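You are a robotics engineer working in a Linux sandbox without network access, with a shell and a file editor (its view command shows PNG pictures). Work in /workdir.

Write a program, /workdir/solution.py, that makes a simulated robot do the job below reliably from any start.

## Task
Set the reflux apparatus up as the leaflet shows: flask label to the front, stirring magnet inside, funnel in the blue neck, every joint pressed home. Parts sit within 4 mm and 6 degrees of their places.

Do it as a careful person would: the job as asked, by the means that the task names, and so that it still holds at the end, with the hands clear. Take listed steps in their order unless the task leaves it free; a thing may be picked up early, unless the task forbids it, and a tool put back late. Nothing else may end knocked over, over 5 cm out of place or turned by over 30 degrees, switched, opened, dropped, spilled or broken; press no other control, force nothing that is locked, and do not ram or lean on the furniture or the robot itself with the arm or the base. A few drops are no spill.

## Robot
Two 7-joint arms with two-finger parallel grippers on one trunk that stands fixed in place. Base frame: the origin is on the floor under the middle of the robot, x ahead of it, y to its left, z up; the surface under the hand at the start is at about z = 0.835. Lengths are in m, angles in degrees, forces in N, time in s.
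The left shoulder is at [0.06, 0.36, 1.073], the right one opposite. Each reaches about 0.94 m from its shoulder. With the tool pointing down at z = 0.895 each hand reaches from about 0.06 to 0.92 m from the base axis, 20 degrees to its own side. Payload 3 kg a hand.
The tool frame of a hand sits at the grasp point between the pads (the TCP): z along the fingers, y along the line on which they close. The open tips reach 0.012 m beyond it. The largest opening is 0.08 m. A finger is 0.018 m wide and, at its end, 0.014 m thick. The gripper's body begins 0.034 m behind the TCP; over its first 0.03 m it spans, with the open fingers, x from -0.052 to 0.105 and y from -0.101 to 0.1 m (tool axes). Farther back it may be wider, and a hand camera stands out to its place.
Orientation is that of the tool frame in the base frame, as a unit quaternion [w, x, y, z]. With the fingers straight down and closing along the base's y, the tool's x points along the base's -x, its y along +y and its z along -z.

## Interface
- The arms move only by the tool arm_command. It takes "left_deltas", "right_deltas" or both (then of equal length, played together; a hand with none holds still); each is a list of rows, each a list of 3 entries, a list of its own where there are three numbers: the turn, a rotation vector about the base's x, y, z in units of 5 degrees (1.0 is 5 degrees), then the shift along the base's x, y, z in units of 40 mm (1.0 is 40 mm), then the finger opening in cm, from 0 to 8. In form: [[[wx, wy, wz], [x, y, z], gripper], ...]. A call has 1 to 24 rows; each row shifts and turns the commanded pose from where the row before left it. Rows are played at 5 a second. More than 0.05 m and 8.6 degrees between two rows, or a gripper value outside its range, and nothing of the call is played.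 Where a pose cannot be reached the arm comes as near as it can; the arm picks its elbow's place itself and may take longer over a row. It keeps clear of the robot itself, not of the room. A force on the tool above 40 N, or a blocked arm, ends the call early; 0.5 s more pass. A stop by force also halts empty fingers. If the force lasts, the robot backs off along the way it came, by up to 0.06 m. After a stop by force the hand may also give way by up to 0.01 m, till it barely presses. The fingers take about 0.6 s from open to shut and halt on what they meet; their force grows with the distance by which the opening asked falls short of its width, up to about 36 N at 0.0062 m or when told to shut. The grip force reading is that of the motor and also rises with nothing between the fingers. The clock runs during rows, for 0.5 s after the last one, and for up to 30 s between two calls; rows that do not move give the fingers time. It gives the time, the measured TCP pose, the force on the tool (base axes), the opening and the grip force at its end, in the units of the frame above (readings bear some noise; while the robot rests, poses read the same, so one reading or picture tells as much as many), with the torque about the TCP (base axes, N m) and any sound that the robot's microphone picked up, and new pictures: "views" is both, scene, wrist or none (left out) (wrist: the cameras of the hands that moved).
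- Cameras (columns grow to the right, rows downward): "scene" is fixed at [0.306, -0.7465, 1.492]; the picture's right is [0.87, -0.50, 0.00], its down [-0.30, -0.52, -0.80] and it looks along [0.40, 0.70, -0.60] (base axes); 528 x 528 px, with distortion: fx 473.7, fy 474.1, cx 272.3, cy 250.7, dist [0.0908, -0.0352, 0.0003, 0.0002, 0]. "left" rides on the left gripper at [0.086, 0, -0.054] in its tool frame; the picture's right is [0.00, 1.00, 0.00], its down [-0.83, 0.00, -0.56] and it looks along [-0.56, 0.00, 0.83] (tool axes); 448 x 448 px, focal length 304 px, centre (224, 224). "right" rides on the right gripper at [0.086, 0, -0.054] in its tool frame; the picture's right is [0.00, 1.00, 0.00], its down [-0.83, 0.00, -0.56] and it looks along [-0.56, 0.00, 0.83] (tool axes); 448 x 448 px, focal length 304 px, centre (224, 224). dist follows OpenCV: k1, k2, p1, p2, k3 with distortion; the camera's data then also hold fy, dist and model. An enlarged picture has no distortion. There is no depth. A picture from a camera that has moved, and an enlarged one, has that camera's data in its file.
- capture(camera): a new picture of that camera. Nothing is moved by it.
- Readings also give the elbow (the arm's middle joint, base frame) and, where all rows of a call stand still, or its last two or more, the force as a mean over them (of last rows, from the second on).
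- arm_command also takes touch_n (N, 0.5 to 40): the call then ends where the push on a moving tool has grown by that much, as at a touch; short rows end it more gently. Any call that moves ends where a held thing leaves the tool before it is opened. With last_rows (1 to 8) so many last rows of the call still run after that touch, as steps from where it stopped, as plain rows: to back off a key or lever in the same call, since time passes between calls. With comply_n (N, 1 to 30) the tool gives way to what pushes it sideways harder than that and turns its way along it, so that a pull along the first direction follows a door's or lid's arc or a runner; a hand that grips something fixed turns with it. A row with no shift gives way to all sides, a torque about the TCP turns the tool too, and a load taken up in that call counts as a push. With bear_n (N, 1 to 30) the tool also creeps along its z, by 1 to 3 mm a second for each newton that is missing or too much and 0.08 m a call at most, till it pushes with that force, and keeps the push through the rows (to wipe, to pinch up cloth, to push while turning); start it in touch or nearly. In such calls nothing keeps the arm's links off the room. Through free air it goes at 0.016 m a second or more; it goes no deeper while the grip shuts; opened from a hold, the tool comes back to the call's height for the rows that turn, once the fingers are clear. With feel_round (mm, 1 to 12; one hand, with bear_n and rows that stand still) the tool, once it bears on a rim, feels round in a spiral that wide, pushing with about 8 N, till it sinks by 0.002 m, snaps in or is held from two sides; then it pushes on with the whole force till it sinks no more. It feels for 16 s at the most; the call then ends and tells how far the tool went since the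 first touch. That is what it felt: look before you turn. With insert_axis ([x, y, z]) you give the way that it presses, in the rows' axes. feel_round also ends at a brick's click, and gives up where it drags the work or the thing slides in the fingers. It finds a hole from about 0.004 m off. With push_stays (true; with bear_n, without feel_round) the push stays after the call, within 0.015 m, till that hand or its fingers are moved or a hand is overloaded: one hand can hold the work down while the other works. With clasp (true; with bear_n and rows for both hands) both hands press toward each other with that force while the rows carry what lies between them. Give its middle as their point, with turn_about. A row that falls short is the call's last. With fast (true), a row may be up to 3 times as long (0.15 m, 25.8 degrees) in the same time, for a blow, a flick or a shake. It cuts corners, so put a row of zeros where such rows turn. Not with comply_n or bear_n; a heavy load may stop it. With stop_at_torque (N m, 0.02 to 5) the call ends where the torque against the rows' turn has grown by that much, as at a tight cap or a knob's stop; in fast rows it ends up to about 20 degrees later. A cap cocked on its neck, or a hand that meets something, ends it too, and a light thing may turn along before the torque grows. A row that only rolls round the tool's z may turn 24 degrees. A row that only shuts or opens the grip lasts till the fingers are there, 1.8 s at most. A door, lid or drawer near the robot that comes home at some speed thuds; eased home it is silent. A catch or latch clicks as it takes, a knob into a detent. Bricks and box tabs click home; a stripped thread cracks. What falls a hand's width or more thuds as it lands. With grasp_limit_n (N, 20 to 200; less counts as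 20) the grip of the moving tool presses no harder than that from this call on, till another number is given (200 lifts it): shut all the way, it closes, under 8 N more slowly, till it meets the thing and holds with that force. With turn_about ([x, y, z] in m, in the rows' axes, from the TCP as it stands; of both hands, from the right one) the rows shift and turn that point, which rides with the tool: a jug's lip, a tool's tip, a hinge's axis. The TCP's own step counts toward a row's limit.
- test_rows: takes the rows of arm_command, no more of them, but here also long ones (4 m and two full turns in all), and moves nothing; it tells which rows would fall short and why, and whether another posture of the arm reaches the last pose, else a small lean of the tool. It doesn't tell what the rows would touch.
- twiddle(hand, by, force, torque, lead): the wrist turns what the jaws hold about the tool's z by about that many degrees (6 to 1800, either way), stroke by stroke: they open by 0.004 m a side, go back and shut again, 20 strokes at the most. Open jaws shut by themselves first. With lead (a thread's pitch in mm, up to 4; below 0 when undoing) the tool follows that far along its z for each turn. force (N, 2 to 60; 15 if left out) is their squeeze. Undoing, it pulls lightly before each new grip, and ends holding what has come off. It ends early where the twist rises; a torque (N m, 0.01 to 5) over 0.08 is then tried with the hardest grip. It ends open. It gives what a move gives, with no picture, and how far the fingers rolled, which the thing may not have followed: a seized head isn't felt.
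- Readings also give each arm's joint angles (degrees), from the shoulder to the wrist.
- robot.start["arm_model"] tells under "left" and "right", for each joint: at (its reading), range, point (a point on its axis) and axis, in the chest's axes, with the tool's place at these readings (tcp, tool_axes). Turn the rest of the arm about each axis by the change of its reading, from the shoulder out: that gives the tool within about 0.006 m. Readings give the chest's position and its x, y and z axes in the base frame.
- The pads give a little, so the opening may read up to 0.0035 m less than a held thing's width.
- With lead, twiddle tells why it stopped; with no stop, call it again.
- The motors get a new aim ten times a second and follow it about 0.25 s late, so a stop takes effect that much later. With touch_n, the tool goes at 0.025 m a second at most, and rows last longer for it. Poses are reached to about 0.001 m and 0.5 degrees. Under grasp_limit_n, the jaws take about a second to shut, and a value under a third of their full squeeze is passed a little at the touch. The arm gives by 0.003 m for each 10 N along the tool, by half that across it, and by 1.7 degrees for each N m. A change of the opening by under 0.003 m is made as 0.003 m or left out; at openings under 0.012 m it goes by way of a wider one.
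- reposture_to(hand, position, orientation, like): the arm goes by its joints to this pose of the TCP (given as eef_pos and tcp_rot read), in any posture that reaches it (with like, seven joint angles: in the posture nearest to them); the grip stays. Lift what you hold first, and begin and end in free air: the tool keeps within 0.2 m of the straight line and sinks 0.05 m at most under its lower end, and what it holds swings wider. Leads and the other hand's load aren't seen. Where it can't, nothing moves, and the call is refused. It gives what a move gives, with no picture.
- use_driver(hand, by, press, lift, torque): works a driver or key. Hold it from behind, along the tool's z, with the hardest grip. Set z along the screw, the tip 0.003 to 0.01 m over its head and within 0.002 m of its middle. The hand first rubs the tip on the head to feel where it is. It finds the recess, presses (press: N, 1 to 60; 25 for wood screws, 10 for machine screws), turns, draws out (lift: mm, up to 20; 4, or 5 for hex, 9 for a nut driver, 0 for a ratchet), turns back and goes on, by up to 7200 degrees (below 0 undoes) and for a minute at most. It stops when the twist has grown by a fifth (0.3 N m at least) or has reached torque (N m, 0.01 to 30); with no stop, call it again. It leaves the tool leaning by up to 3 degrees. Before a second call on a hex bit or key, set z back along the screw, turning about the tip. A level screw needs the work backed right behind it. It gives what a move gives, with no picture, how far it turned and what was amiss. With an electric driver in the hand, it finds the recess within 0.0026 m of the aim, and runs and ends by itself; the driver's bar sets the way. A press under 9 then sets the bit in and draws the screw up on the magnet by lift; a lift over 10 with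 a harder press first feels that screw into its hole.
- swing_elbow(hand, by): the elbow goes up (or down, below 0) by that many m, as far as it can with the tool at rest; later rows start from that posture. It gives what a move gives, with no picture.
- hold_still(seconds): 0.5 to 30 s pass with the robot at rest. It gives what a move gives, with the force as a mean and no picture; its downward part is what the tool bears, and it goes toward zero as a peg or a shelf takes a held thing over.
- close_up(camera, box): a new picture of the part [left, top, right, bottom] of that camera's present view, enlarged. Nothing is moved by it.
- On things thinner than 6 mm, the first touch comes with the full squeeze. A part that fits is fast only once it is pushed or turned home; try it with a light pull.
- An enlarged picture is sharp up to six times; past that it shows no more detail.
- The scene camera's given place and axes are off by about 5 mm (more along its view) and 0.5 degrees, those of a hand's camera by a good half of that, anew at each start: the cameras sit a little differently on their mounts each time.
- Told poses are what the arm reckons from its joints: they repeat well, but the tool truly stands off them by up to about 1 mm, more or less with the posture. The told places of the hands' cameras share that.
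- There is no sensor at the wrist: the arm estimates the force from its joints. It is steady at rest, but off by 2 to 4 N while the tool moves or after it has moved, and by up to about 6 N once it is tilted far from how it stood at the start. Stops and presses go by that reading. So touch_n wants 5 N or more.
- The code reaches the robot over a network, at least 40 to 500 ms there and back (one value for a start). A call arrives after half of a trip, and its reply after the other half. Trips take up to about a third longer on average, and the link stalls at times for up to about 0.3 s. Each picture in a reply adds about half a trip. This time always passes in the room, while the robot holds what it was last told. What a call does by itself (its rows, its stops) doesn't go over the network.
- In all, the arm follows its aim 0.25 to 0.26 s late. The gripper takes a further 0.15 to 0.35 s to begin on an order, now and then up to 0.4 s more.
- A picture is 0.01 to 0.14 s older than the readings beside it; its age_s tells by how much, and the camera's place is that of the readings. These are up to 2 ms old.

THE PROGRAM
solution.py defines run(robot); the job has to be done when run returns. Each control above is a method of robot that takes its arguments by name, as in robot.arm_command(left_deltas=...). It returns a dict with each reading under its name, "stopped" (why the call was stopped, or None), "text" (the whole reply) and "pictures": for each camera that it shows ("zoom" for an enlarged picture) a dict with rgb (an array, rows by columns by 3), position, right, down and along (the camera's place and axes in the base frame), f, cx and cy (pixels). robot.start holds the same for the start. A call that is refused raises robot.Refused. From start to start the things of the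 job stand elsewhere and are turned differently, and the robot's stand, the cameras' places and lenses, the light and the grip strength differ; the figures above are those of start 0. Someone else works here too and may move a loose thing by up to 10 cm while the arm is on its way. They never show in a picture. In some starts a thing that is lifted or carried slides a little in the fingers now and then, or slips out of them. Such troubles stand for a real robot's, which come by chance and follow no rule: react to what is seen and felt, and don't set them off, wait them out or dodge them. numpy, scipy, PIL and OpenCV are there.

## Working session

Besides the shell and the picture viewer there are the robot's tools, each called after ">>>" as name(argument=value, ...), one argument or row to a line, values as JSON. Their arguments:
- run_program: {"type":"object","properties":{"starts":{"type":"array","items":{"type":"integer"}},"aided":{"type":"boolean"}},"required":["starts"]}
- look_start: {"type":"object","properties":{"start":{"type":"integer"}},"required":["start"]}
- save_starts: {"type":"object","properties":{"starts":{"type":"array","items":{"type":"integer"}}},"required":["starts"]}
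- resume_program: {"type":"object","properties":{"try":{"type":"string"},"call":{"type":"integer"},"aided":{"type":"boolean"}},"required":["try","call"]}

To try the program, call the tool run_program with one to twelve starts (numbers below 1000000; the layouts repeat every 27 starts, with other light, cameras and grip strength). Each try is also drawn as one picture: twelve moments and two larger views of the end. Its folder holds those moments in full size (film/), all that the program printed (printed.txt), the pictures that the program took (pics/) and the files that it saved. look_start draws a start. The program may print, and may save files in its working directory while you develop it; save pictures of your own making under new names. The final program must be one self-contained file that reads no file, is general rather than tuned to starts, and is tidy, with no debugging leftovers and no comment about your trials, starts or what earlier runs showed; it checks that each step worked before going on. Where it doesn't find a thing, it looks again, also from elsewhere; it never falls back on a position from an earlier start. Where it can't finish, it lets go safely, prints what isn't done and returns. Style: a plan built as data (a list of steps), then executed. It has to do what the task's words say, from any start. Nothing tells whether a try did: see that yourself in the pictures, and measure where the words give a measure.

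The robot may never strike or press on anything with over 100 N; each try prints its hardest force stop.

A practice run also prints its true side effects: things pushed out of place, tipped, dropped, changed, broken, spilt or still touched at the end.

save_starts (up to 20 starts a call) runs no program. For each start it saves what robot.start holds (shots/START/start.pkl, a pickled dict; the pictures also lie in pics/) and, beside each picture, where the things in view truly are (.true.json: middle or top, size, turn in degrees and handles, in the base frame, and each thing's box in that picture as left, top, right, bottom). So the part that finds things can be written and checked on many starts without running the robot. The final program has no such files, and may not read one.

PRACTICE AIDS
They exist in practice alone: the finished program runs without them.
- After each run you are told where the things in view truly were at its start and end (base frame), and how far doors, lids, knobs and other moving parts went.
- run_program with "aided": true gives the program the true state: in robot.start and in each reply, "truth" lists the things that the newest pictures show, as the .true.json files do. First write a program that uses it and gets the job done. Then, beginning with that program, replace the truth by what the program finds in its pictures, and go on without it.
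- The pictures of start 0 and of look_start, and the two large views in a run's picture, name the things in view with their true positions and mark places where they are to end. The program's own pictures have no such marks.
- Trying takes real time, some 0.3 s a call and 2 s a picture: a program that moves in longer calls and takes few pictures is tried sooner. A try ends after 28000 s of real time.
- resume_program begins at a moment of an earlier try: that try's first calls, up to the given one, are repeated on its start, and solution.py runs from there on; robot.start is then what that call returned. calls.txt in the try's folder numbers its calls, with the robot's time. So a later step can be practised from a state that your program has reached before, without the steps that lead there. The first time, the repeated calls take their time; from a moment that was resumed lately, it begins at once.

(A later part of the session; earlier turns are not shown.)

```bash
cd /workdir && cat src/f_world.py src/e_arm.py exp/tail.py; cat tools/ck.py tools/ed.py tools/lg.sh
```

```text
# ---------------------------------------------------------------- the world and collisions

def clusters(points, count):
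    """Points in groups of equal size, each led by its most central one, and the groups' radii."""
    groups = [points]
    while len(groups) < count:
        groups = [half for group in groups
                  for half in np.array_split(group[np.argsort(group[:, np.ptp(group, axis=0).argmax()])], 2)]
    groups = [group[np.argsort(np.linalg.norm(group - group.mean(0), axis=1))] for group in groups]
    groups = np.array([np.resize(group, (len(groups[0]), 3)) for group in groups])
    return groups, np.linalg.norm(groups - groups[:, :1], axis=2).max(1)


def hand_clusters():
    """Points on the shut fingers and on the rest of the gripper: groups, radii, margins and how they open."""
    finger, whole = hand_shape(2, False).skin(0.007), hand_shape(0).skin(0.014)
    finger, reach = clusters(finger[finger[:, 1] > 0] - EY * MM, 8)
    body, radii = clusters(whole[whole[:, 2] < -33.5 * MM], 32)
    size = max(finger.shape[1], body.shape[1])
    groups = np.array([np.resize(group, (size, 3)) for group in [*finger, *(finger * (1, -1, 1)), *body]])
    return groups, np.r_[reach, reach, radii], np.repeat([0, 0, 6 * MM], [8, 8, 32]), np.repeat([0.5, -0.5, 0], [8, 8, 32])


HAND_POINTS, HAND_RADII, HAND_MARGINS, HAND_SPREAD = hand_clusters()


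class Balls:
    """A shape made of balls, in the base frame."""

    def __init__(self, centres, radii):
        self.centres, self.radii = centres, radii
        self.bounds = (centres - radii[:, None]).min(0), (centres + radii[:, None]).max(0)
        self.middle, self.extent = np.mean(self.bounds, 0), np.linalg.norm(self.bounds[1] - self.bounds[0]) / 2

    def distance(self, points):
        squares = dot(points, points)[:, None] - 2 * points @ self.centres.T + dot(self.centres, self.centres)
        return (np.sqrt(np.maximum(squares, 0)) - self.radii).min(1)

    def cast(self, origin, rays):
        along = rays @ (self.centres - origin).T
        inside = self.radii ** 2 - dot(self.centres - origin, self.centres - origin) + along ** 2
        return np.where((inside > 0) & (along > 0), along - np.sqrt(abs(inside)), 9.0).min(1), None


class World:
    """What is known of the room: each thing's shape and pose."""

    def __init__(self, things=()):
        self.things = dict(things)

    def put(self, name, T):
        self.things[name] = (PARTS[name].shape, T)

    def pose(self, name):
        return self.things[name][1]

    def without(self, *names):
        return World({name: thing for name, thing in self.things.items() if name not in names})

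    def only(self, *names):
        return World({name: self.things[name] for name in names})

    def plus(self, name, T):
        return World({**self.things, name: (PARTS[name].shape, T)})

    def joined(self, things):
        return World({**self.things, **things})

    def clearance(self, points, radii=0.0, cap=0.03):
        """The least gap between the things and each set of balls; the last axis but one runs over a set."""
        flat = points.reshape(-1, 3)
        radii = np.broadcast_to(radii, points.shape[:-1]).ravel()
        gap = np.full(len(flat), cap)
        if len(flat) == 0:
            return np.zeros(points.shape[:-2])
        columns, reach = np.ascontiguousarray(flat.T), radii.max() + cap
        for shape, T in self.things.values():
            middle, half = apply(T, shape.middle), abs(T[:3, :3]) @ (shape.bounds[1] - shape.middle) + reach
            near = np.flatnonzero(abs(columns[2] - middle[2]) < half[2])
            for k in (1, 0):
                near = near[abs(columns[k, near] - middle[k]) < half[k]]
            if len(near):
                gap[near] = np.minimum(gap[near], shape.distance(apply(inverse(T), flat[near])) - radii[near])
        return gap.reshape(points.shape[:-1]).min(-1)

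    def misfit(self, name, T):
        """How far a pose is from resting on something: 0 if it just touches, 0.1 for each 4 mm afloat or sunk."""
        gap = self.without(name).clearance(apply(T, PARTS[name].shape.skin(0.005)))
        return max(abs(float(gap)) - 2 * MM, 0) * 25

    def hand_gap(self, tools, openings, cap=0.02):
        """How far the gripper stays from the things at each pose; its body is given 6 mm more than the fingers."""
        spread = (np.broadcast_to(openings, len(tools))[:, None] * HAND_SPREAD)[..., None] * EY
        heads = apply(tools, HAND_POINTS[:, 0] + spread)[:, :, None]
        rough = self.clearance(heads, (HAND_RADII + HAND_MARGINS)[:, None], cap)
        gap = np.minimum((rough + HAND_RADII + (rough >= cap)).min(1, initial=cap), cap)
        n, k = np.nonzero((rough < gap[:, None]) & (gap[:, None] > -5 * MM))
        np.minimum.at(gap, n, self.clearance(apply(tools[n], HAND_POINTS[k] + spread[n, k, None]), HAND_MARGINS[k, None], cap))
        return gap


# ---------------------------------------------------------------- kinematics

class Arm:
    """Forward and inverse kinematics of one arm, from the model that the robot tells."""

    def __init__(self, start, hand):
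        model, self.hand = start["arm_model"][hand], hand
        chest = frame(np.transpose(start["chest axes"]), start["chest position"])
        self.low, self.high = np.transpose(model["range"])
        self.points, self.axes = apply(chest, model["point"]), unit(model["axis"]) @ chest[:3, :3].T
        self.tool = chest @ frame(axes_from(model["tool_axes"][2], np.array(model["tool_axes"][0])), model["tcp"])
        links = self.links(-np.array(model["at"]))
        self.points = np.array([apply(link, point) for link, point in zip(links, self.points)])
        self.axes = np.array([link[:3, :3] @ axis for link, axis in zip(links, self.axes)])
        self.tool = links[6] @ self.tool
        self.shoulder, self.elbow, self.wrist = self.points[[0, 3, 4]]
        self.low[3] = 34.0

    def links(self, q):
        """How each link has moved from where it is with all joints at zero."""
        links, T = [], np.eye(4)
        for k in range(7):
            R = turn(self.axes[k], q[..., k])
            T = T @ frame(R, self.points[k] - R @ self.points[k])
            links.append(T)
        return links

    def pose(self, q):
        return self.links(q)[6] @ self.tool

    def balls(self, q):
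        """Centres and radii of balls that cover the upper arm, the forearm and the wrist."""
        links = self.links(q)
        up, side = unit(self.wrist - self.shoulder), self.axes[5]
        out = np.cross(up, side)
        groups = [(2, [self.shoulder + up * 0.14, self.shoulder + up * 0.25, self.elbow], [0.085, 0.085, 0.095]),
                  (4, [self.wrist - up * 0.28, self.wrist - up * 0.19], [0.075, 0.08]),
                  (4, [self.wrist - up * d + side * s for d in (0.1, 0.0) for s in (-0.06, 0.06)], [0.06] * 4),
                  (5, [self.wrist, self.wrist + out * 0.085 + up * 0.03, self.wrist + out * 0.088 - up * 0.035],
                   [0.06, 0.06, 0.052])]
        return (np.concatenate([apply(links[k], centres) for k, centres, _ in groups], -2),
                np.concatenate([radii for _, _, radii in groups]))

    def postures(self, T, keep=6):
        """For each of a stack of tool poses, a few different joint postures and their strains, the easiest first."""
        up, normal = unit(self.wrist - self.shoulder), self.axes[3]
        upper, fore = self.elbow - self.shoulder, self.wrist - self.elbow
        a, b = np.linalg.norm(upper), np.linalg.norm(fore)
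        q7 = np.arange(self.low[6] + 6, self.high[6] - 5, 5.0)
        back = inverse(self.pose(np.outer(q7, np.eye(7)[6])))
        reach = apply(T, apply(back, self.wrist)) - self.shoulder
        pin = (back[:, :3, :3] @ self.axes[5]) @ np.swapaxes(T[:, :3, :3], 1, 2)
        span, way = np.linalg.norm(reach, axis=-1), unit(reach)
        with np.errstate(all="ignore"):
            at_shoulder = np.arccos((a * a + span * span - b * b) / (2 * a * span))
            at_wrist = np.arccos((b * b + span * span - a * a) / (2 * b * span))
            upper_lean = at_shoulder + np.radians(angle_between(upper, up))
            fore_lean = -at_wrist - np.radians(angle_between(fore, up))
            first = unit(pin - dot(pin, way)[..., None] * way)
            cos = -dot(pin, way) / (np.tan(fore_lean) * dot(pin, first))
            sin = np.sqrt(1 - cos * cos)
        crest = np.stack([cos[..., None] * first + sign * sin[..., None] * np.cross(way, first) for sign in (1, -1)], 2)
        level = unit(np.cross(EZ, way))[:, :, None] * SIDE[self.hand]
        swivel = np.degrees(np.arctan2(dot(crest, level), crest[..., 2] / np.hypot(way[..., :1], way[..., 1:2])))
        n, k, branch = np.nonzero((swivel > -50) & (swivel < 120))
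        crest, swivel, way, pin = crest[n, k, branch], swivel[n, k, branch], way[n, k], pin[n, k]
        arm, forearm = (np.cos(lean[n, k])[:, None] * way + np.sin(lean[n, k])[:, None] * crest
                        for lean in (upper_lean, fore_lean))
        hinge, sense = np.cross(crest, way), self.axes @ up
        q1 = angle_about(self.axes[0], np.cross(normal, up), arm)
        q1 = np.where(abs(q1) > 110, wrap(q1 + 180), q1)
        axle = turn(self.axes[0], q1) @ normal
        q = np.stack([q1, angle_about(axle, up, arm), angle_about(sense[2] * arm, axle, hinge),
                      angle_about(hinge, arm, forearm), angle_about(sense[4] * forearm, hinge, pin),
                      angle_about(pin, forearm, T[n, :3, 2]), q7[k]], -1)
        strain = self.strain(q) + 0.4 * ((swivel - 10) / 80) ** 2 + 0.15 * (q[:, 2] / 100) ** 2
        family = np.clip((swivel + 50) // 34, 0, 4).astype(int) * 2 + (abs(q[:, 4]) > 90)
        order = np.argsort(-strain)
        best, strains = np.zeros((len(T), 10, 7)), np.full((len(T), 10), np.inf)
        best[n[order], family[order]], strains[n[order], family[order]] = q[order], strain[order]
        order = np.argsort(strains, 1)[:, :keep]
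        return np.take_along_axis(best, order[..., None], 1), np.take_along_axis(strains, order, 1)

    def strain(self, q):
        """How awkward postures are: 0 at ease, about 1 near a joint's end, infinite past it."""
        margin = np.minimum(q - self.low, self.high - q)
        strain = (np.maximum(1 - margin / [30, 20, 30, 22, 30, 25, 25], 0) ** 2).sum(-1)
        return np.where((margin > 4).all(-1), strain, np.inf)

    def jacobian(self, q, point):
        """The tool's pose, and how each joint shifts a point of the tool (first three rows) and turns it."""
        links = self.links(q)
        T = links[6] @ self.tool
        axes = np.stack([link[..., :3, :3] @ axis for link, axis in zip(links, self.axes)], -2)
        centres = np.stack([apply(link, centre) for link, centre in zip(links, self.points)], -2)
        return T, np.swapaxes(np.concatenate([np.cross(axes, apply(T, point)[..., None, :] - centres), axes], -1), -1, -2)

    def nudge(self, q, point, goals):
        """Postures near the given ones that bring a point of the tool to the goals, whichever way the tool turns."""
        weights = np.array([1.0, 1.0, 1.0, 1.0, 0.15, 0.15, 0.05])
        for _ in range(5):
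            T, J = self.jacobian(q, point)
            q = np.clip(q + least_step(J[..., :3, :], goals - apply(T, point), weights, 1e-3), self.low + 4, self.high - 4)
        return q

    def follow(self, q, goals):
        """The postures to which a short straight move of the tool leads, and their strains."""
        for _ in range(4):
            T, J = self.jacobian(q, np.zeros(3))
            error = np.concatenate([goals[..., :3, 3] - T[..., :3, 3],
                                    0.5 * np.cross(T[..., :3, :3], goals[..., :3, :3], axis=-2).sum(-1)], -1)
            q = q + least_step(J, error, np.ones(7), 2e-4)
        return q, np.where(abs(error).max(-1) < 0.004, self.strain(q), np.inf)


def least_step(J, error, weights, damping):
    """The least joint step (degrees) that removes an error."""
    across = np.swapaxes(J, -1, -2)
    pull = np.linalg.solve((J * weights) @ across + damping * np.eye(J.shape[-2]), error[..., None])
    return np.degrees(weights * (across @ pull)[..., 0])
import os,time,pickle,traceback
np.set_printoptions(precision=2,suppress=True,linewidth=220)
_S={'calls':0,'job':None,'pic':0,'t0':time.time()}
_LOG=open('log.txt','w');_print=print
def _log(*a):
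    j=_S['job'];_print('[%d %.0fs c%.0f]'%(_S['calls'],j.rig.readings['time'] if j else 0,time.process_time()),*a,flush=True,file=_LOG)
def print(*a):
    _log('!!',*a)
    if str(a[0]).startswith('Not done'): _print(str(a[0])[:60])
def _mm(v): return (np.asarray(v)*1e3).round(1)
def _d(A,B): d,a=separation(A,B);return '%.1fmm %.1fd'%(d*1e3,a)
def _overlay(tag,views,shape,T,others=()):
    ims=[]
    for view in views[:4]:
        im=view.rgb.copy();d=np.linalg.norm(apply(T,shape.middle)-view.eye)
        for q in visible_edges(shape,T,view,max(6*d/view.f,0.0003),others)[1]: cv2.circle(im,(int((q[0]-.5)*16),int((q[1]-.5)*16)),14,(255,0,255),-1,cv2.LINE_AA,4)
        ims.append(im)
    os.makedirs('ov',exist_ok=True);cv2.imwrite('ov/%04d_%s.jpg'%(_S['calls'],tag.replace(' ','_')),np.hstack(ims)[...,::-1])
def _wrap(cls,name,after=None,before=None):
    f=getattr(cls,name) if cls else globals()[name]
    def g(*a,**k):
        st=before(*a,**k) if before else None
        r=f(*a,**k)
        if after: after(r,st,*a,**k)
        return r
    if cls: setattr(cls,name,g)
    else: globals()[name]=g
def _call(r,st,rig,control,**k):
    _S['calls']+=1
    if r.get('stopped'): _log('  STOP',control,r['stopped'][:90])
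    if r.get('heard'): _log('  HEARD',r['heard'])
_wrap(Rig,'call',_call)
def _refit(r,st,name,T,views,world,shift):
    _log('  refit',name,'q%.2f'%r.quality,_d(T@frame(p=PARTS[name].shape.middle),r.pose@frame(p=PARTS[name].shape.middle)),_err(name,r.pose));_overlay('refit_'+name+'_%.2f'%r.quality,views,PARTS[name].shape,r.pose)
_wrap(None,'refit',_refit)
def _fup(r,st,name,T,views,others,shift):
    if len(views)>1: _log('  host',name,'q%.2f'%r.quality,np.array(r.by_view),_mm(r.pose[:3,3]-T[:3,3]),'%.1fd'%separation(T,r.pose)[1]);_overlay('host_'+name,views,PARTS[name].shape,r.pose,others)
_wrap(None,'fit_upright',_fup)
def _fh(r,st,j,views):
    T=j.held_pose();_log('  held',j.held.name,'q%.2f'%r,'tip',_mm(T[:3,3]-st[:3,3]),'%.1fd'%separation(T,st)[1],'w%.1f'%(j.rig.width(j.held.hand)*1e3),_err(j.held.name,T));_overlay('held_'+j.held.name,views,PARTS[j.held.name].shape,T)
_wrap(Bench,'fit_held',_fh,lambda j,*a:j.held_pose())
def _part(r,st,S,name='block',region=None):
    T=r[0].pose;_log('  search',name,len(S.views),'q%.2f m%.2f'%(r[0].quality,r[1]),_mm(apply(T,PARTS[name].shape.middle)),T[:3,2],'%.0f'%heading(T[:3,0]),_err(name,T))
_wrap(Search,'part',_part);_wrap(Search,'block',_part)
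def _sv(j,names,views,*a):
    pickle.dump(dict(names=names,args=a,poses={n:T for n,(s,T) in j.world.things.items()},tower=j.tower,views=[(v.rgb,v.pose,v.f,v.centre,v.tcp,v.told_axes) for v in views]),open('search_%d.pkl'%_S['calls'],'wb'))
_wrap(Bench,'search',None,_sv)
def _hd(h): return '%s tilt%.0f cost%.2f key%s open%.0f'%(h.hand,angle_between(h.tool[:3,2],-EZ),h.cost,h.key,h.opening*1e3)
_wrap(Job,'take',None,lambda j,n,h:_log(' take',n,_hd(h)))
_wrap(Job,'put_down',None,lambda j,spot=None,*a:_log(' put_down',j.held.name,spot is not None and _mm(spot[:3,3])))
_wrap(Job,'nudge',None,lambda j,n,s:_log(' nudge',n,s.hand,'%.2f'%s.worth,len(s.tools),_d(s.tools[0],s.tools[-1])))
_wrap(Job,'drag',None,lambda j,n,s:s and _log(' drag',s.hand,'%.2f'%s.worth,_d(s.tools[0],s.tools[-1])))
_wrap(Job,'block_goal',lambda r,st,j:_log(' goal',_mm(r[0][:3,3]),r[2]))
_wrap(Job,'line_up',lambda r,st,j,n:_log(' lined',_hd(r)))
def _state(j,hand):
    if not j.held: return ''
    try: s=j.seat_for_held();T=j.held_pose()
    except KeyError: return ''
    return 'tip-seat %s %.1fd'%(_mm(T[:3,3]-s[:3,3]),separation(T,s)[1])
_wrap(Job,'press',lambda r,st,j,h,home,idle,n:_log('  pressed locked %d/%d'%(j.rig.locked,n),_state(j,h)))
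_wrap(Job,'insert',lambda r,st,j,h:_log('  inserted',_state(j,h.hand)))
_wrap(Rig,'sink',lambda r,st,rig,h,*a:_log('  sunk',_state(_S['job'],h),'w%.1f'%(rig.width(h)*1e3)))
def _tinit(self,*a):
    Exception.__init__(self,*a);_log('!!',type(self).__name__,str(self)[:150])
Trouble.__init__=_tinit
for _n in ('take','nudge','put_down','line_up','drag','make_room'): _wrap(Job,_n,None,lambda j,*a:_save(j,_S.get('k',0),'sub'))
def _dump(tag,j,views,**k):
    os.makedirs('dump',exist_ok=True)
    pickle.dump(dict(k,poses={n:T for n,(s,T) in j.world.things.items()},held=j.held and tuple(j.held),tools={h:j.rig.tool(h) for h in HANDS},widths={h:j.rig.width(h) for h in HANDS},truth=j.rig.readings.get('truth'),
        views=[(v.rgb,v.pose,v.f,v.centre,v.tcp,v.told_axes) for v in views]),open('dump/%04d_%s.pkl'%(_S['calls'],tag.replace(' ','_')),'wb'))
_wrap(Bench,'fit_held',None,lambda j,views:_dump('held_'+j.held.name,j,views))
_NAME={'block':'heating block','magnet':'stirring magnet','dial':'dial thermometer','flask':'three-neck flask','adaptor':'thermometer adaptor','sleeve':'rubber sleeve','thermometer':'stem thermometer','funnel':'dropping funnel','stopper':'funnel stopper','condenser':'coil condenser','drying tube':'drying tube','bung':'vented bung'}
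def _err(name,T):
    t=[t for t in _S['job'].rig.readings.get('truth') or [] if t['name']==_NAME[name]]
    return 'err%s'%_mm(apply(T,PARTS[name].shape.middle*EZ if name=='flask' else PARTS[name].shape.middle)-t[0]['centre']).round().astype(int) if t else ''
_wrap(Rig,'give_way',lambda r,st,rig,h,idle,drop,**k:_log('   gw %.1f'%(drop*1e3),_state(_S['job'],h),'F',(rig.load(h)-idle)[0].round(1),'M',(rig.load(h)-idle)[1,:2],'w%.1f'%(rig.width(h)*1e3)))
def _save(j,k,tag='ck'):
    pickle.dump(dict(k=k,calls=_S['calls'],poses={n:T for n,(s,T) in j.world.things.items()},tower=j.tower,lost=j.lost,held=j.held and tuple(j.held),
        lenses={h:(l.turn,l.tcp) for h,l in j.rig.lenses.items()},aim=j.rig.aim,locked=j.rig.locked,site=j.site,jaws=j.rig.jaws,readings={a:b for a,b in j.rig.readings.items() if a!='pictures'}),open('%s_%d.pkl'%(tag,_S['calls']),'wb'))
def _attempt(j,step):
    _S['job']=j;_log('STEP',step.text);_S['k']=[s.text for s in _PLAN].index(step.text);_save(j,_S['k'])
_wrap(Job,'attempt',None,_attempt)
_PLAN=list(PLAN);_run=run
def run(robot):
    global Job,PLAN
    if 'arm_model' not in robot.start or robot.start['time']>0:
        c=pickle.load(open(open('/workdir/resume.txt').read().strip(),'rb'));robot.start={**c['readings'],**robot.start};J=Job
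        def Job(robot):
            j=J(robot);j.tower,j.lost,j.held=c['tower'],c['lost'],c['held'] and Held(*c['held']);j.rig.aim,j.rig.jaws=c['aim'],c['jaws'];j.rig.locked=c.get('locked',sum(n not in UNLOCKED for n in j.tower));j.site=c.get('site')
            j.rig.lenses={h:Lens(*l) for h,l in c['lenses'].items()}
            j.world=World({n:(PARTS[n].shape if n in PARTS else FURNITURE.get(n,LEAFLET),T) for n,T in c['poses'].items()});return j
        PLAN=PLAN[c['k']:];_S['calls']=c['calls']
    try: _run(robot)
    except Exception: _log('CRASH',traceback.format_exc()[-1500:]);_print('CRASH')
    _save(_S['job'],len(_PLAN));_log('END real %.0fs'%(time.time()-_S['t0']))
import sys
exec(open('/workdir/tools/dev.py').read())
class _R:
    class Refused(Exception): pass
def job(path):
    c=pickle.load(open(glob.glob('/workdir/runs/'+path)[0],'rb'));r=_R();r.start=c['readings']
    j=Job(r);j.tower,j.lost,j.held=c['tower'],c['lost'],c['held'] and Held(*c['held']);j.rig.aim,j.rig.jaws=c['aim'],c['jaws'];j.rig.locked=c.get('locked',0);j.site=c.get('site')
    j.rig.lenses={h:Lens(*l) for h,l in c['lenses'].items()}
    j.world=World({n:(PARTS[n].shape if n in PARTS else FURNITURE.get(n,LEAFLET),T) for n,T in c['poses'].items()});return j
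def hd(h): return '%s tilt%.0f cost%.2f key%s open%.0f'%(h.hand,angle_between(h.tool[:3,2],-EZ),h.cost,h.key,h.opening*1e3)
def ovs(run,pats,cols=4,size=400):
    fs=[f for p in pats for f in sorted(glob.glob(f'/workdir/runs/{run}*/ov/{p}*'))];ims=[]
    for f in fs:
        im=cv2.imread(f)[...,::-1]
        for k in range(im.shape[1]//im.shape[0]):
            t=cv2.resize(im[:,k*im.shape[0]:(k+1)*im.shape[0]],(size,size),interpolation=cv2.INTER_AREA);cv2.putText(t,os.path.basename(f)[:-4],(3,12),0,0.45,(0,255,255),1);ims.append(t)
    tile(ims,cols)
def sub(path, old, new, count=1):
    path='/workdir/'+path; s=open(path).read()
    assert s.count(old)>=1, ('missing',path,old[:60])
    assert count==0 or s.count(old)==count, ('count',s.count(old),old[:60])
    open(path,'w').write(s.replace(old,new))
def between(path, start, end, new):
    path='/workdir/'+path; s=open(path).read()
    i=s.index(start); j=s.index(end,i+1) if end else len(s)
    open(path,'w').write(s[:i]+new+s[j:])
#!/bin/bash
# brief log: lg.sh RUN [from-call to-call]
awk -v a=${2:-0} -v b=${3:-99999} '{c=substr($1,2)+0} c>=a && c<=b' runs/$1*/log.txt | sed -E 's/^\[([0-9]+) [0-9]+s c[0-9]+\]/\1/; s/  +/ /g; s/np.float64//; s/\[ /[/g' | uniq | cut -c1-${W:-130}
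```

```bash
cd /workdir && cat exp/x.py exp/x0.py exp/x1.py; cat tools/held.py
```

```text
def _load(robot,path,held=None):
    c=pickle.load(open(path,'rb'));robot.start={**c['readings'],**robot.start}
    j=Job(robot);j.tower,j.lost,j.held=c['tower'],c['lost'],c['held'] and Held(*c['held']);j.rig.jaws=c['jaws'];j.rig.locked=c['locked']
    j.rig.lenses={h:Lens(*l) for h,l in c['lenses'].items()}
    j.world=World({n:(PARTS[n].shape if n in PARTS else FURNITURE.get(n,LEAFLET),T) for n,T in c['poses'].items()});_S['job']=j;return j
def _tr(j,cam='right'):
    r=j.rig.robot.capture(camera=cam);t={x['name']:x for x in r['truth']}
    return ' '.join('%s%s'%(n[:2],_mm(np.array(t[_NAME[n]]['centre'])-(0.638,-0.05,0.9)).round(1)) for n in ('block','flask','adaptor','sleeve','thermometer') if _NAME[n] in t)
def _tr(j,cam='right'):
    r=j.rig.robot.capture(camera=cam);t={x['name']:x for x in r['truth']}
    return ' '.join('%s%d,%d,%d'%(n[:2],*(_mm(np.array(t[_NAME[n]]['centre'])-(0.638,-0.05,0.9)).round())) for n in ('flask','adaptor','sleeve','thermometer') if _NAME[n] in t)
def _setup(robot):
    global j,rig,h,idle,T0
    import glob
    j=_load(robot,sorted(glob.glob('/workdir/runs/019_start11/sub_4*.pkl'))[-1]);rig=j.rig;h='left'
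    idle=rig.load(h);T0=rig.tool(h)
def show(tag,tr=0): _log(tag,_mm(rig.tool(h)[:3,3]-T0[:3,3]),'F',(rig.load(h)-idle)[0].round(1),'M',(rig.load(h)-idle)[1][:2],_tr(j) if tr else '')
def step(d,tag,tr=0):
    r=rig.move(h,shifted(rig.aim[h],np.multiply(d,MM)),0.006,rest=2);show(tag,tr);return str(r.get('heard'))
def press(by=0,dz=2,n=24):
    for k in range(n):
        if 'snap' in step((0,by,-dz),'dn') or (rig.load(h)-idle)[0,2]>25: return k+1
    return n
def run(robot):
    global h,idle,T0
    _setup(robot)
    rig.grip(h,0.0085)
    for k in range(2): step((0,0,-2),'dn')
    for k in range(3): step((0,0.8,-2),'dn')
    n=press(0.1,0.5)
    for k in range(2): step((0,-1.2,6),'up',1)
exec(open('/workdir/tools/dev.py').read())
NAME={'block':'heating block','magnet':'stirring magnet','dial':'dial thermometer','flask':'three-neck flask','adaptor':'thermometer adaptor','sleeve':'rubber sleeve','thermometer':'stem thermometer','funnel':'dropping funnel','stopper':'funnel stopper','condenser':'coil condenser','drying tube':'drying tube','bung':'vented bung'}
class FakeRig:
    def __init__(s,d): s.d=d
    def tool(s,h): return s.d['tools'][h]
    def width(s,h): return s.d['widths'][h]
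def case(f):
    d=pickle.load(open(f,'rb'));b=Bench.__new__(Bench);b.rig=FakeRig(d);b.held=Held(*d['held']) if d['held'] else None
    b.world=World({n:(PARTS[n].shape if n in PARTS else FURNITURE.get(n,LEAFLET),T) for n,T in d['poses'].items()})
    views=[]
    for rgb,pose,ff,c,tcp,ax in d['views']:
        v=View.__new__(View);v.rgb,v.pose,v.f,v.centre,v.tcp,v.told_axes,v.size=rgb,pose,ff,c,tcp,ax,rgb.shape[0]
        own=[h for h in HANDS if np.linalg.norm(d['tools'][h][:3,3]-tcp)<0.002]
        v.screens=[(hand_shape(round(d['widths'][h]/MM),h not in own),d['tools'][h]) for h in HANDS if h in own or (b.held and h==b.held.hand)]
        views.append(v)
    return b,views,{t['name']:t for t in d['truth'] or []}
def err(name,T,truth):
    t=truth.get(NAME[name])
    if not t: return 'no truth'
    e=(apply(T,PARTS[name].shape.middle*(EZ if name=='flask' else 1))-t['centre'])*1e3
    return 'e%s tilt%+.0f(%d)'%(e.round().astype(int),angle_between(T[:3,2],EZ)-t['tilt'],t['tilt'])+(' yaw%+.0f'%wrap(heading(T[:3,0])-90-t['yaw']-180*0) if t['tilt']<25 and PARTS[name].period==360 else '')
```

```bash
cd /workdir && cat src/c_fit.py; grep -n "^def \|^class \|    def " src/d_find.py; sed -n '/^def variants/,/^class Search/p' src/d_find.py
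```

```text
# ---------------------------------------------------------------- pictures and pose fitting

class Lens:
    """How a hand's camera truly sits: its turn from the told axes, and the TCP's place in its own axes."""

    def __init__(self, turn=np.eye(3), tcp=inverse(MOUNT)[:3, 3]):
        self.turn, self.tcp = turn, tcp

    def pose(self, told_axes, tcp):
        R = told_axes @ self.turn
        return frame(R, tcp - R @ self.tcp)


class View:
    """A picture with its camera's pose, and the placed shapes (the hands) that may hide things in it."""

    def __init__(self, picture, tcp=np.zeros(3), lens=Lens(), screens=()):
        u, _, w = np.linalg.svd(np.stack([picture["right"], picture["down"], picture["along"]], 1))
        self.told_axes, self.told_eye, self.tcp = u @ w, np.array(picture["position"]), tcp
        self.pose = lens.pose(self.told_axes, tcp)
        self.rgb = np.asarray(picture["rgb"])
        self.size = self.rgb.shape[0]
        self.f, self.centre = picture["f"], np.array([picture["cx"], picture["cy"]])
        self.screens = list(screens)

    @property
    def eye(self):
        return self.pose[:3, 3]

    def project(self, points):
        """Pixel coordinates and depth."""
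        q = (np.asarray(points) - self.eye) @ self.pose[:3, :3]
        return q[..., :2] / np.maximum(q[..., 2:], 1e-3) * self.f + self.centre, q[..., 2]

    def rays(self, pixels):
        xy = (np.asarray(pixels, float) - self.centre) / self.f
        return unit(np.concatenate([xy, np.ones_like(xy[..., :1])], -1)) @ self.pose[:3, :3].T

    def tones(self, pixels, blur):
        """The blurred picture, its bright end compressed, at a two-dimensional array of pixel coordinates."""
        low = np.clip(pixels.min((0, 1)) - 3 * blur - 2, 0, self.size - 2).astype(int)
        high = np.clip(pixels.max((0, 1)) + 3 * blur + 3, low + 2, self.size).astype(int)
        image = cv2.GaussianBlur(compress(self.rgb[low[1]:high[1], low[0]:high[0]]), (0, 0), max(blur, 0.6))
        at = (pixels - low - 0.5).astype(np.float32)
        return cv2.remap(image, at[..., 0], at[..., 1], cv2.INTER_LINEAR, borderMode=cv2.BORDER_REPLICATE)

    def sees(self, points, others=(), border=3, screened=True):
        """Which points lie in the picture and are hidden by none of the placed shapes."""
        pixels, depth = self.project(points)
        seen = (depth > 0.02) & (pixels > border).all(1) & (pixels < self.size - border).all(1)
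        rays, reach = unit(points - self.eye), np.linalg.norm(points - self.eye, axis=1)
        for shape, T in [*(self.screens if screened else ()), *others]:
            to_shape = apply(T, shape.middle) - self.eye
            along = rays @ to_shape
            near = seen & (to_shape @ to_shape - along ** 2 < shape.extent ** 2) & (along - shape.extent < reach)
            if near.any():
                seen[near] = shape.cast(apply(inverse(T), self.eye), rays[near] @ T[:3, :3])[0] > reach[near] - 0.5 * MM
        return seen


def compress(rgb):
    return np.sqrt((np.asarray(rgb, np.float32) + 8) / 263)


def visible_edges(shape, T, view, step, others):
    """Edge points of a placed shape: place, pixel, pixel normal and the materials on both sides."""
    eye = apply(inverse(T), view.eye)
    points, tangents = shape.outline(eye, step)
    count = len(points)
    extra, marks = shape.marked(eye, step)
    points = np.vstack([points, extra])
    tangents = np.vstack([tangents, unit(marks[:, 3:6] - marks[:, :3])])
    rays, reach = unit(points - eye), np.linalg.norm(points - eye, axis=1)
    across = np.cross(rays, tangents)
    sunk = np.repeat([1.5 * MM, 3.5 * MM], [count, len(extra)])
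    keep = (np.linalg.norm(across, axis=1) > 0.25) & (shape.cast(eye, rays, 0.1 * MM)[0] > reach - sunk)
    across = unit(across)
    ahead, behind = (shape.cast(eye, unit(points[:count] + sign * 0.2 * MM * across[:count] - eye))[1]
                     for sign in (1, -1))
    inward = (across[count:] * marks[:, 9:12]).sum(1) > 0
    ahead = np.r_[ahead, np.where(inward, marks[:, 12], marks[:, 13])].astype(int)
    behind = np.r_[behind, np.where(inward, marks[:, 13], marks[:, 12])].astype(int)
    keep &= ahead != behind
    points, tangents, across = apply(T, points[keep]), tangents[keep] @ T[:3, :3].T, across[keep] @ T[:3, :3].T
    seen = view.sees(points + across * MM, others) & view.sees(points - across * MM, others)
    points, tangents, across = points[seen], tangents[seen], across[seen]
    pixels = view.project(points)[0]
    normals = unit(view.project(points + tangents * 0.1 * MM)[0] - pixels)[:, ::-1] * [1, -1]
    normals *= np.sign((normals * (view.project(points + across * 0.1 * MM)[0] - pixels)).sum(1))[:, None]
    return points, pixels, normals, ahead[keep][seen], behind[keep][seen]


class EdgeProfiles:
    """Edge strength across every model edge of every view, as a function of a small change of pose."""

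    BINS = 24

    def __init__(self, shape, T, views, centre, reach, step, others):
        motions, strengths, pitches, view_of = [np.zeros((0, 6))], [np.zeros((0, 2 * self.BINS + 1))], [], []
        for k, view in enumerate(views):
            points, pixels, normals, ahead, behind = visible_edges(shape, T, view, step, others)
            if len(points) == 0:
                continue
            depth = view.project(points)[1]
            metres = np.median(depth) / view.f
            pitch = max(0.5, reach / metres / self.BINS)
            offsets = np.arange(-self.BINS - 1, self.BINS + 2) * pitch
            grid = pixels[:, None] + normals[:, None] * offsets[:, None]
            along = (normals[:, ::-1] * [1, -1])[:, None] * max(1.0, 0.3 * step / metres)
            blur = max(0.5, 0.7 * pitch)
            tones = view.tones(np.vstack([grid - along, grid, grid + along]), blur).reshape(3, len(grid), -1, 3).mean(0)
            slope = (tones[:, 2:] - tones[:, :-2]) / (2 * pitch) * np.hypot(blur, 0.8) * 2.5
            size = np.linalg.norm(slope, axis=2)
            expected = unit(compress(COLOURS[ahead]) - compress(COLOURS[behind]))
            agree = np.maximum((slope * expected[:, None]).sum(2) / (size + 1e-6), 0)
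            unsure = np.where((ahead == NOTHING) | (behind == NOTHING), 0.4, 0.1)[:, None]
            strengths.append(size * (unsure + (1 - unsure) * agree ** 2))
            xy = (pixels - view.centre) / view.f
            push = np.c_[normals, -(normals * xy).sum(1)] @ view.pose[:3, :3].T * (view.f / depth / pitch)[:, None]
            motions.append(np.c_[push, np.cross(points - centre, push)])
            pitches += [pitch * metres] * len(points)
            view_of += [k] * len(points)
        self.motion, self.raw = np.vstack(motions), np.vstack(strengths)
        self.strength = self.raw ** 2 / (self.raw ** 2 + 0.12 ** 2)
        self.pitch, self.view_of = np.array(pitches), np.array(view_of, int)

    def search(self, mean, root, rng):
        """The change of pose, drawn from a Gaussian and then narrowed, that meets the most edges."""
        rows = np.arange(len(self.motion))[::1 + len(self.motion) // 500]
        centre, spread = np.zeros(6), np.eye(6)
        for width in (2.5, 2.0, 1.5, 1.0):
            table = ndimage.gaussian_filter1d(self.strength[rows], width, axis=1)
            table[:, [0, -1]] = table.mean()
            draws = centre + rng.standard_normal((1500, 6)) @ spread.T
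            bins = np.clip(np.rint((mean + draws @ root.T) @ self.motion[rows].T) + self.BINS, 0, 2 * self.BINS)
            score = table[np.arange(len(rows)), bins.astype(int)].mean(1) - 0.002 * (draws ** 2).sum(1)
            best = draws[np.argsort(-score)[:25]]
            centre, spread = best[:5].mean(0), np.linalg.cholesky(np.cov(best.T) + 0.002 * np.eye(6))
        return mean + root @ best[0]

    def settle(self, change, mean, information, width):
        """Robust least squares onto the nearest strong edges; gives the change and its information."""
        low, mid, high = self.raw[:, :-2], self.raw[:, 1:-1], self.raw[:, 2:]
        peaks = np.where((mid > low) & (mid >= high), self.strength[:, 1:-1] * np.sqrt(mid), 0)
        places = np.arange(1 - self.BINS, self.BINS) + np.clip(
            0.5 * (high - low) / np.maximum(2 * mid - low - high, 1e-9), -0.5, 0.5)
        worth = min(1.0, 40 * len(set(self.view_of)) / len(self.motion))
        for sigma in np.geomspace(width, max(width / 3, 0.2 * MM), 8):
            bins = np.maximum(sigma / self.pitch, 1.2)
            gap = places - (self.motion @ change)[:, None]
            pull = peaks * np.exp(-0.5 * (gap / bins[:, None]) ** 2)
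            total = pull.sum(1) + 1e-9
            weight = worth * total / (total + 0.1) / bins ** 2
            normal = (self.motion * weight[:, None]).T @ self.motion + information
            change = change + np.linalg.solve(normal, self.motion.T @ (weight * (pull * gap).sum(1) / total)
                                              + information @ (mean - change))
        return change, normal

    def support(self, change):
        """For each edge point, how strong an edge lies on it."""
        gap = abs(np.arange(-self.BINS, self.BINS + 1) - (self.motion @ change)[:, None])
        return (self.strength * (gap <= np.maximum(0.5 * MM / self.pitch, 1.6)[:, None])).max(1)


class Fit:
    """A fitted pose, the share of its edges that the views show, and how loosely they fix it (m)."""

    def __init__(self, pose, quality=0.0, by_view=(), looseness=1.0):
        self.pose, self.quality, self.by_view, self.looseness = pose, quality, by_view, looseness


def fit_pose(shape, T, views, shift=3 * MM, tilt=5.0, others=(), axes=np.eye(3), pivot=None, step=None):
    """Refine a pose from the edges in the views.

    shift (m) and tilt (degrees) are the expected errors along and about the given axes, at the pivot.
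    """
    pivot = shape.middle if pivot is None else np.asarray(pivot, float)
    extent = shape.extent + np.linalg.norm(pivot - shape.middle)
    step = step or float(np.clip(extent / 20, 1 * MM, 3 * MM))
    shift, tilt = np.ones(3) * shift, np.ones(3) * np.radians(tilt)
    root = np.zeros((6, 6))
    root[:3, :3], root[3:, 3:] = axes * shift, axes * tilt
    information = np.linalg.inv(root @ root.T)
    wide = max(2.0 * np.hypot(shift.max(), 0.7 * extent * np.median(tilt)), 2 * MM)
    first, rng, result = T, np.random.default_rng(0), Fit(T)
    for stage, reach in enumerate((wide, max(wide / 3, 2 * MM), 1.5 * MM)):
        centre = apply(T, pivot)
        mean = np.r_[apply(first, pivot) - centre, rotvec(first[:3, :3] @ T[:3, :3].T)]
        edges = EdgeProfiles(shape, T, views, centre, reach, step, others)
        if len(edges.motion) < 12:
            return Fit(T)
        change = edges.search(mean, root, rng) if stage == 0 else np.zeros(6)
        change, normal = edges.settle(change, mean, information, reach / (8, 4, 4)[stage])
        T = shifted(turned_about(T, Rotation.from_rotvec(change[3:]).as_matrix(), centre), change[:3])
        support = edges.support(change)
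        by_view = [support[edges.view_of == k].mean() if (edges.view_of == k).sum() >= 8 else np.nan
                   for k in range(len(views))]
        result = Fit(T, support.mean(), by_view, np.sqrt(np.linalg.eigvalsh(np.linalg.inv(normal)[:3, :3])[-1]))
    return result


# ---------------------------------------------------------------- camera calibration

def find_tcp(views, close_ups, opening):
    """The TCP's place in a camera's axes, from the lines that show on the fingers."""
    lines, half = Shape(), opening / MM / 2
    for side, (start, end, face, inward, *materials) in itertools.product((1, -1), FINGER_LINES):
        lines.mark(*(np.add(point, (0, half, 0)) * (1, side, 1) for point in (start, end)), face,
                   np.multiply(inward, (1, side, 1)), *materials)
    lines.bounds = -np.array([9, half + 10, 8]) * MM, np.array([9, half + 10, 8]) * MM
    told = np.mean([(view.tcp - view.told_eye) @ view.told_axes for view in views], 0)
    views, close_ups = [[copy.copy(view) for view in group] for group in (views[:3], close_ups)]
    for view in views + close_ups:
        view.pose, view.screens = np.eye(4), []
    fits = []
    for start in (told, Lens().tcp, *(Lens().tcp + 3 * MM * np.vstack([np.eye(3), -np.eye(3)]))):
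        T = fit_pose(lines, frame(MOUNT[:3, :3].T, start), views + close_ups, 1.8 * MM, 0.2, pivot=np.zeros(3), step=0.5 * MM).pose
        fits.append(fit_pose(lines, T, close_ups, 0.6 * MM, 0.2, pivot=np.zeros(3), step=0.5 * MM))
    return max(fits, key=lambda fit: fit.quality).pose[:3, 3]


def matched_rays(views):
    """Rays (camera axes) of the features that two views share, with the numbers of the views."""
    sift, features, matches = cv2.SIFT_create(2000, contrastThreshold=0.01, enable_precise_upscale=True), [], []
    for view in views:
        mask = np.full((view.size,) * 2, 255, np.uint8)
        mask[290:, :130] = mask[290:, 318:] = 0
        points, marks = sift.detectAndCompute((compress(view.rgb).mean(2) * 250).astype(np.uint8), mask)
        small = [k for k, point in enumerate(points) if point.size < 12]
        features.append((view.rays(np.reshape([points[k].pt for k in small], (-1, 2)) + 0.5),
                         marks[small] if small else None))
    for i, j in itertools.combinations(range(len(views)), 2):
        if min(len(features[i][0]), len(features[j][0])) < 10:
            continue
        pairs = [(a.queryIdx, a.trainIdx) for a, b in cv2.BFMatcher().knnMatch(features[i][1], features[j][1], k=2)
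                 if a.distance < 0.8 * b.distance]
        a, b = (features[k][0][column] for k, column in zip((i, j), np.reshape(pairs, (-1, 2)).astype(int).T))
        normal, base = np.cross(a, b), views[j].eye - views[i].eye
        reach = np.array([dot(np.cross(base, ray), normal) / (dot(normal, normal) + 1e-12) for ray in (b, a)])
        good = (abs(unit(normal) @ base) < 0.012) & (reach > 0.15).all(0) & (reach < 0.9).all(0)
        matches += [(i, j, u @ views[i].pose[:3, :3], v @ views[j].pose[:3, :3], r)
                    for u, v, r in zip(a[good], b[good], np.hypot(*reach)[good])]
    return [np.array(column) for column in zip(*matches)]


def find_turns(views, lenses):
    """The turn of each hand's camera that makes the rays to common features meet; views: (hand, view)."""
    hands = np.array([HANDS.index(hand) for hand, _ in views])
    told, tcps = (np.array([getattr(view, key) for _, view in views]) for key in ("told_axes", "tcp"))
    offsets = np.array([lenses[hand].tcp for hand, _ in views])
    i, j, a, b, reach = matched_rays([view for _, view in views])

    def misses(x, scale):
        R = told @ Rotation.from_rotvec(x[:6].reshape(2, 3)[hands] * 1e-3).as_matrix()
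        eyes = tcps - (R @ offsets[..., None])[..., 0] + (hands[:, None] - 0.5) * x[6:] * MM
        normal = unit(np.cross((R[i] @ a[..., None])[..., 0], (R[j] @ b[..., None])[..., 0]))
        miss = dot(normal, eyes[j] - eyes[i]) / reach * 304 / scale
        return np.r_[np.sign(miss) * np.sqrt(np.log1p(miss * miss)) * scale / 0.4, x[:6] / 5, x[6:]]

    x = np.zeros(9)
    for scale in (3, 1, 0.5):
        x = least_squares(misses, x, args=(scale,)).x
    return dict(zip(HANDS, Rotation.from_rotvec(x[:6].reshape(2, 3) * 1e-3).as_matrix()))
10:def ramp(values, low, high):
14:def smooth_level(grey, mask):
27:class Tints:
30:    def __init__(self, view, known):
65:    def cast(self, shape, T):
79:    def trace_room(self, known):
102:    def explain(self, shape, T, own=()):
110:    def at(self, points, materials):
119:def spine(shape):
131:def probes(shape, count=160):
150:class Search:
153:    def __init__(self, views, world):
161:    def explain(self, name):
167:    def near(self, point, border=-30):
172:    def anchors(self, material, count, region):
193:    def agreement(self, points, material):
199:    def score(self, shape, poses):
215:    def climb(self, part, T):
230:    def shortlist(self, shape, poses, place):
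238:    def shifts(self, name, T):
248:    def guesses(self, name, last=None):
275:    def part(self, name, last=None):
293:    def upright(self, shape, points, materials, places, yaws):
295:        def score(poses):
309:    def racks(self):
317:    def leaflet(self):
326:    def block(self):
336:def grid(x0, x1, y0, y1, step):
340:def alike(part, A, B, within):
346:def distinct(part, scored, within):
355:def variants(name, T):
364:def at_rest(name, T, world):
377:def roll_error(name, tilt):
382:def screens_for(name, world):
386:def fit_part(name, T, views, world, shift, tilt=None):
394:def fit_resting(name, T, views, world, shift):
404:def fit_upright(name, T, views, others, shift):
411:def refit(name, T, views, world, shift):
def variants(name, T):
    """A pose, and those that look much like it from afar."""
    part = PARTS[name]
    middle = part.shape.middle * EZ
    if name in ("adaptor", "sleeve", "condenser"):
        return [T, T @ frame(turn(EX, 180), 2 * middle)]
    return [T]


def at_rest(name, T, world):
    """The pose near this one in which the part lies or stands level on what is under it, if there is one."""
    part = PARTS[name]
    tilt, middle = angle_between(T[:3, 2], EZ), apply(T, part.shape.middle * EZ)
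    level = min((0, *part.lying, 180), key=lambda t: abs(t - tilt))
    if abs(level - tilt) > (45 if name == "magnet" else np.degrees(2.5 * MM / part.shape.extent)):
        return None
    T = turned_about(T, turn(np.cross(EZ, T[:3, 2] + 1e-9), level - tilt), middle)
    foot = apply(T, part.shape.skin(0.005))[:, 2].min() - world.pose("racks")[2, 3]
    drop = min((foot - height * MM for height in (0, *(rack[2] for rack in RACKS))), key=abs)
    return shifted(T, -drop * EZ) if abs(drop) < 3 * MM else None


def roll_error(name, tilt):
    """How far (degrees) to search a part's turn about its own axis, where its axis is known to this tilt."""
    return {0: 0.01, 45: 12, 60: 12, 360: tilt * (1 if name in ("flask", "block") else 2.5)}[PARTS[name].period]


def screens_for(name, world):
    return [thing for other, thing in world.things.items() if other not in (name, "counter", "shelf")]


def fit_part(name, T, views, world, shift, tilt=None):
    """Fit a part near a pose, free in all directions."""
    shape = PARTS[name].shape
    tilt = tilt or min(1.3 * np.degrees(shift / shape.extent), 14)
    return fit_pose(shape, T, views, shift, [tilt, tilt, roll_error(name, tilt)], screens_for(name, world),
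                    T[:3, :3], shape.middle * EZ)


def fit_resting(name, T, views, world, shift):
    """Fit a part that keeps its height and its tilt."""
    shape, axes = PARTS[name].shape, axes_from(T[:3, 2], EZ)
    tilt, upward = min(1.3 * np.degrees(shift / shape.extent), 12), axes[2] ** 2
    tilts = 0.2 * min(tilt, 4) + upward * tilt
    tilts[2] = roll_error(name, tilt)
    return fit_pose(shape, T, views, 0.5 * MM + (1 - upward) * shift, tilts, screens_for(name, world),
                    axes, shape.middle * EZ)


def fit_upright(name, T, views, others, shift):
    """Fit a part of the tower, which stays upright."""
    part = PARTS[name]
    yaw = 0.01 if name not in ("block", "flask") else 0.5 * shift / MM
    return fit_pose(part.shape, T, views, [shift, shift, 0.3 * shift], [0.01, 0.01, yaw], others, pivot=np.zeros(3))


def refit(name, T, views, world, shift):
    """Fit a part near a pose; if it lies level there, it is taken to stay so."""
    if name == "block":
        return fit_upright(name, T, views, screens_for(name, world), shift)
    rest = at_rest(name, T, world)
    return fit_part(name, T, views, world, shift) if rest is None else fit_resting(name, rest, views, world, shift)
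```

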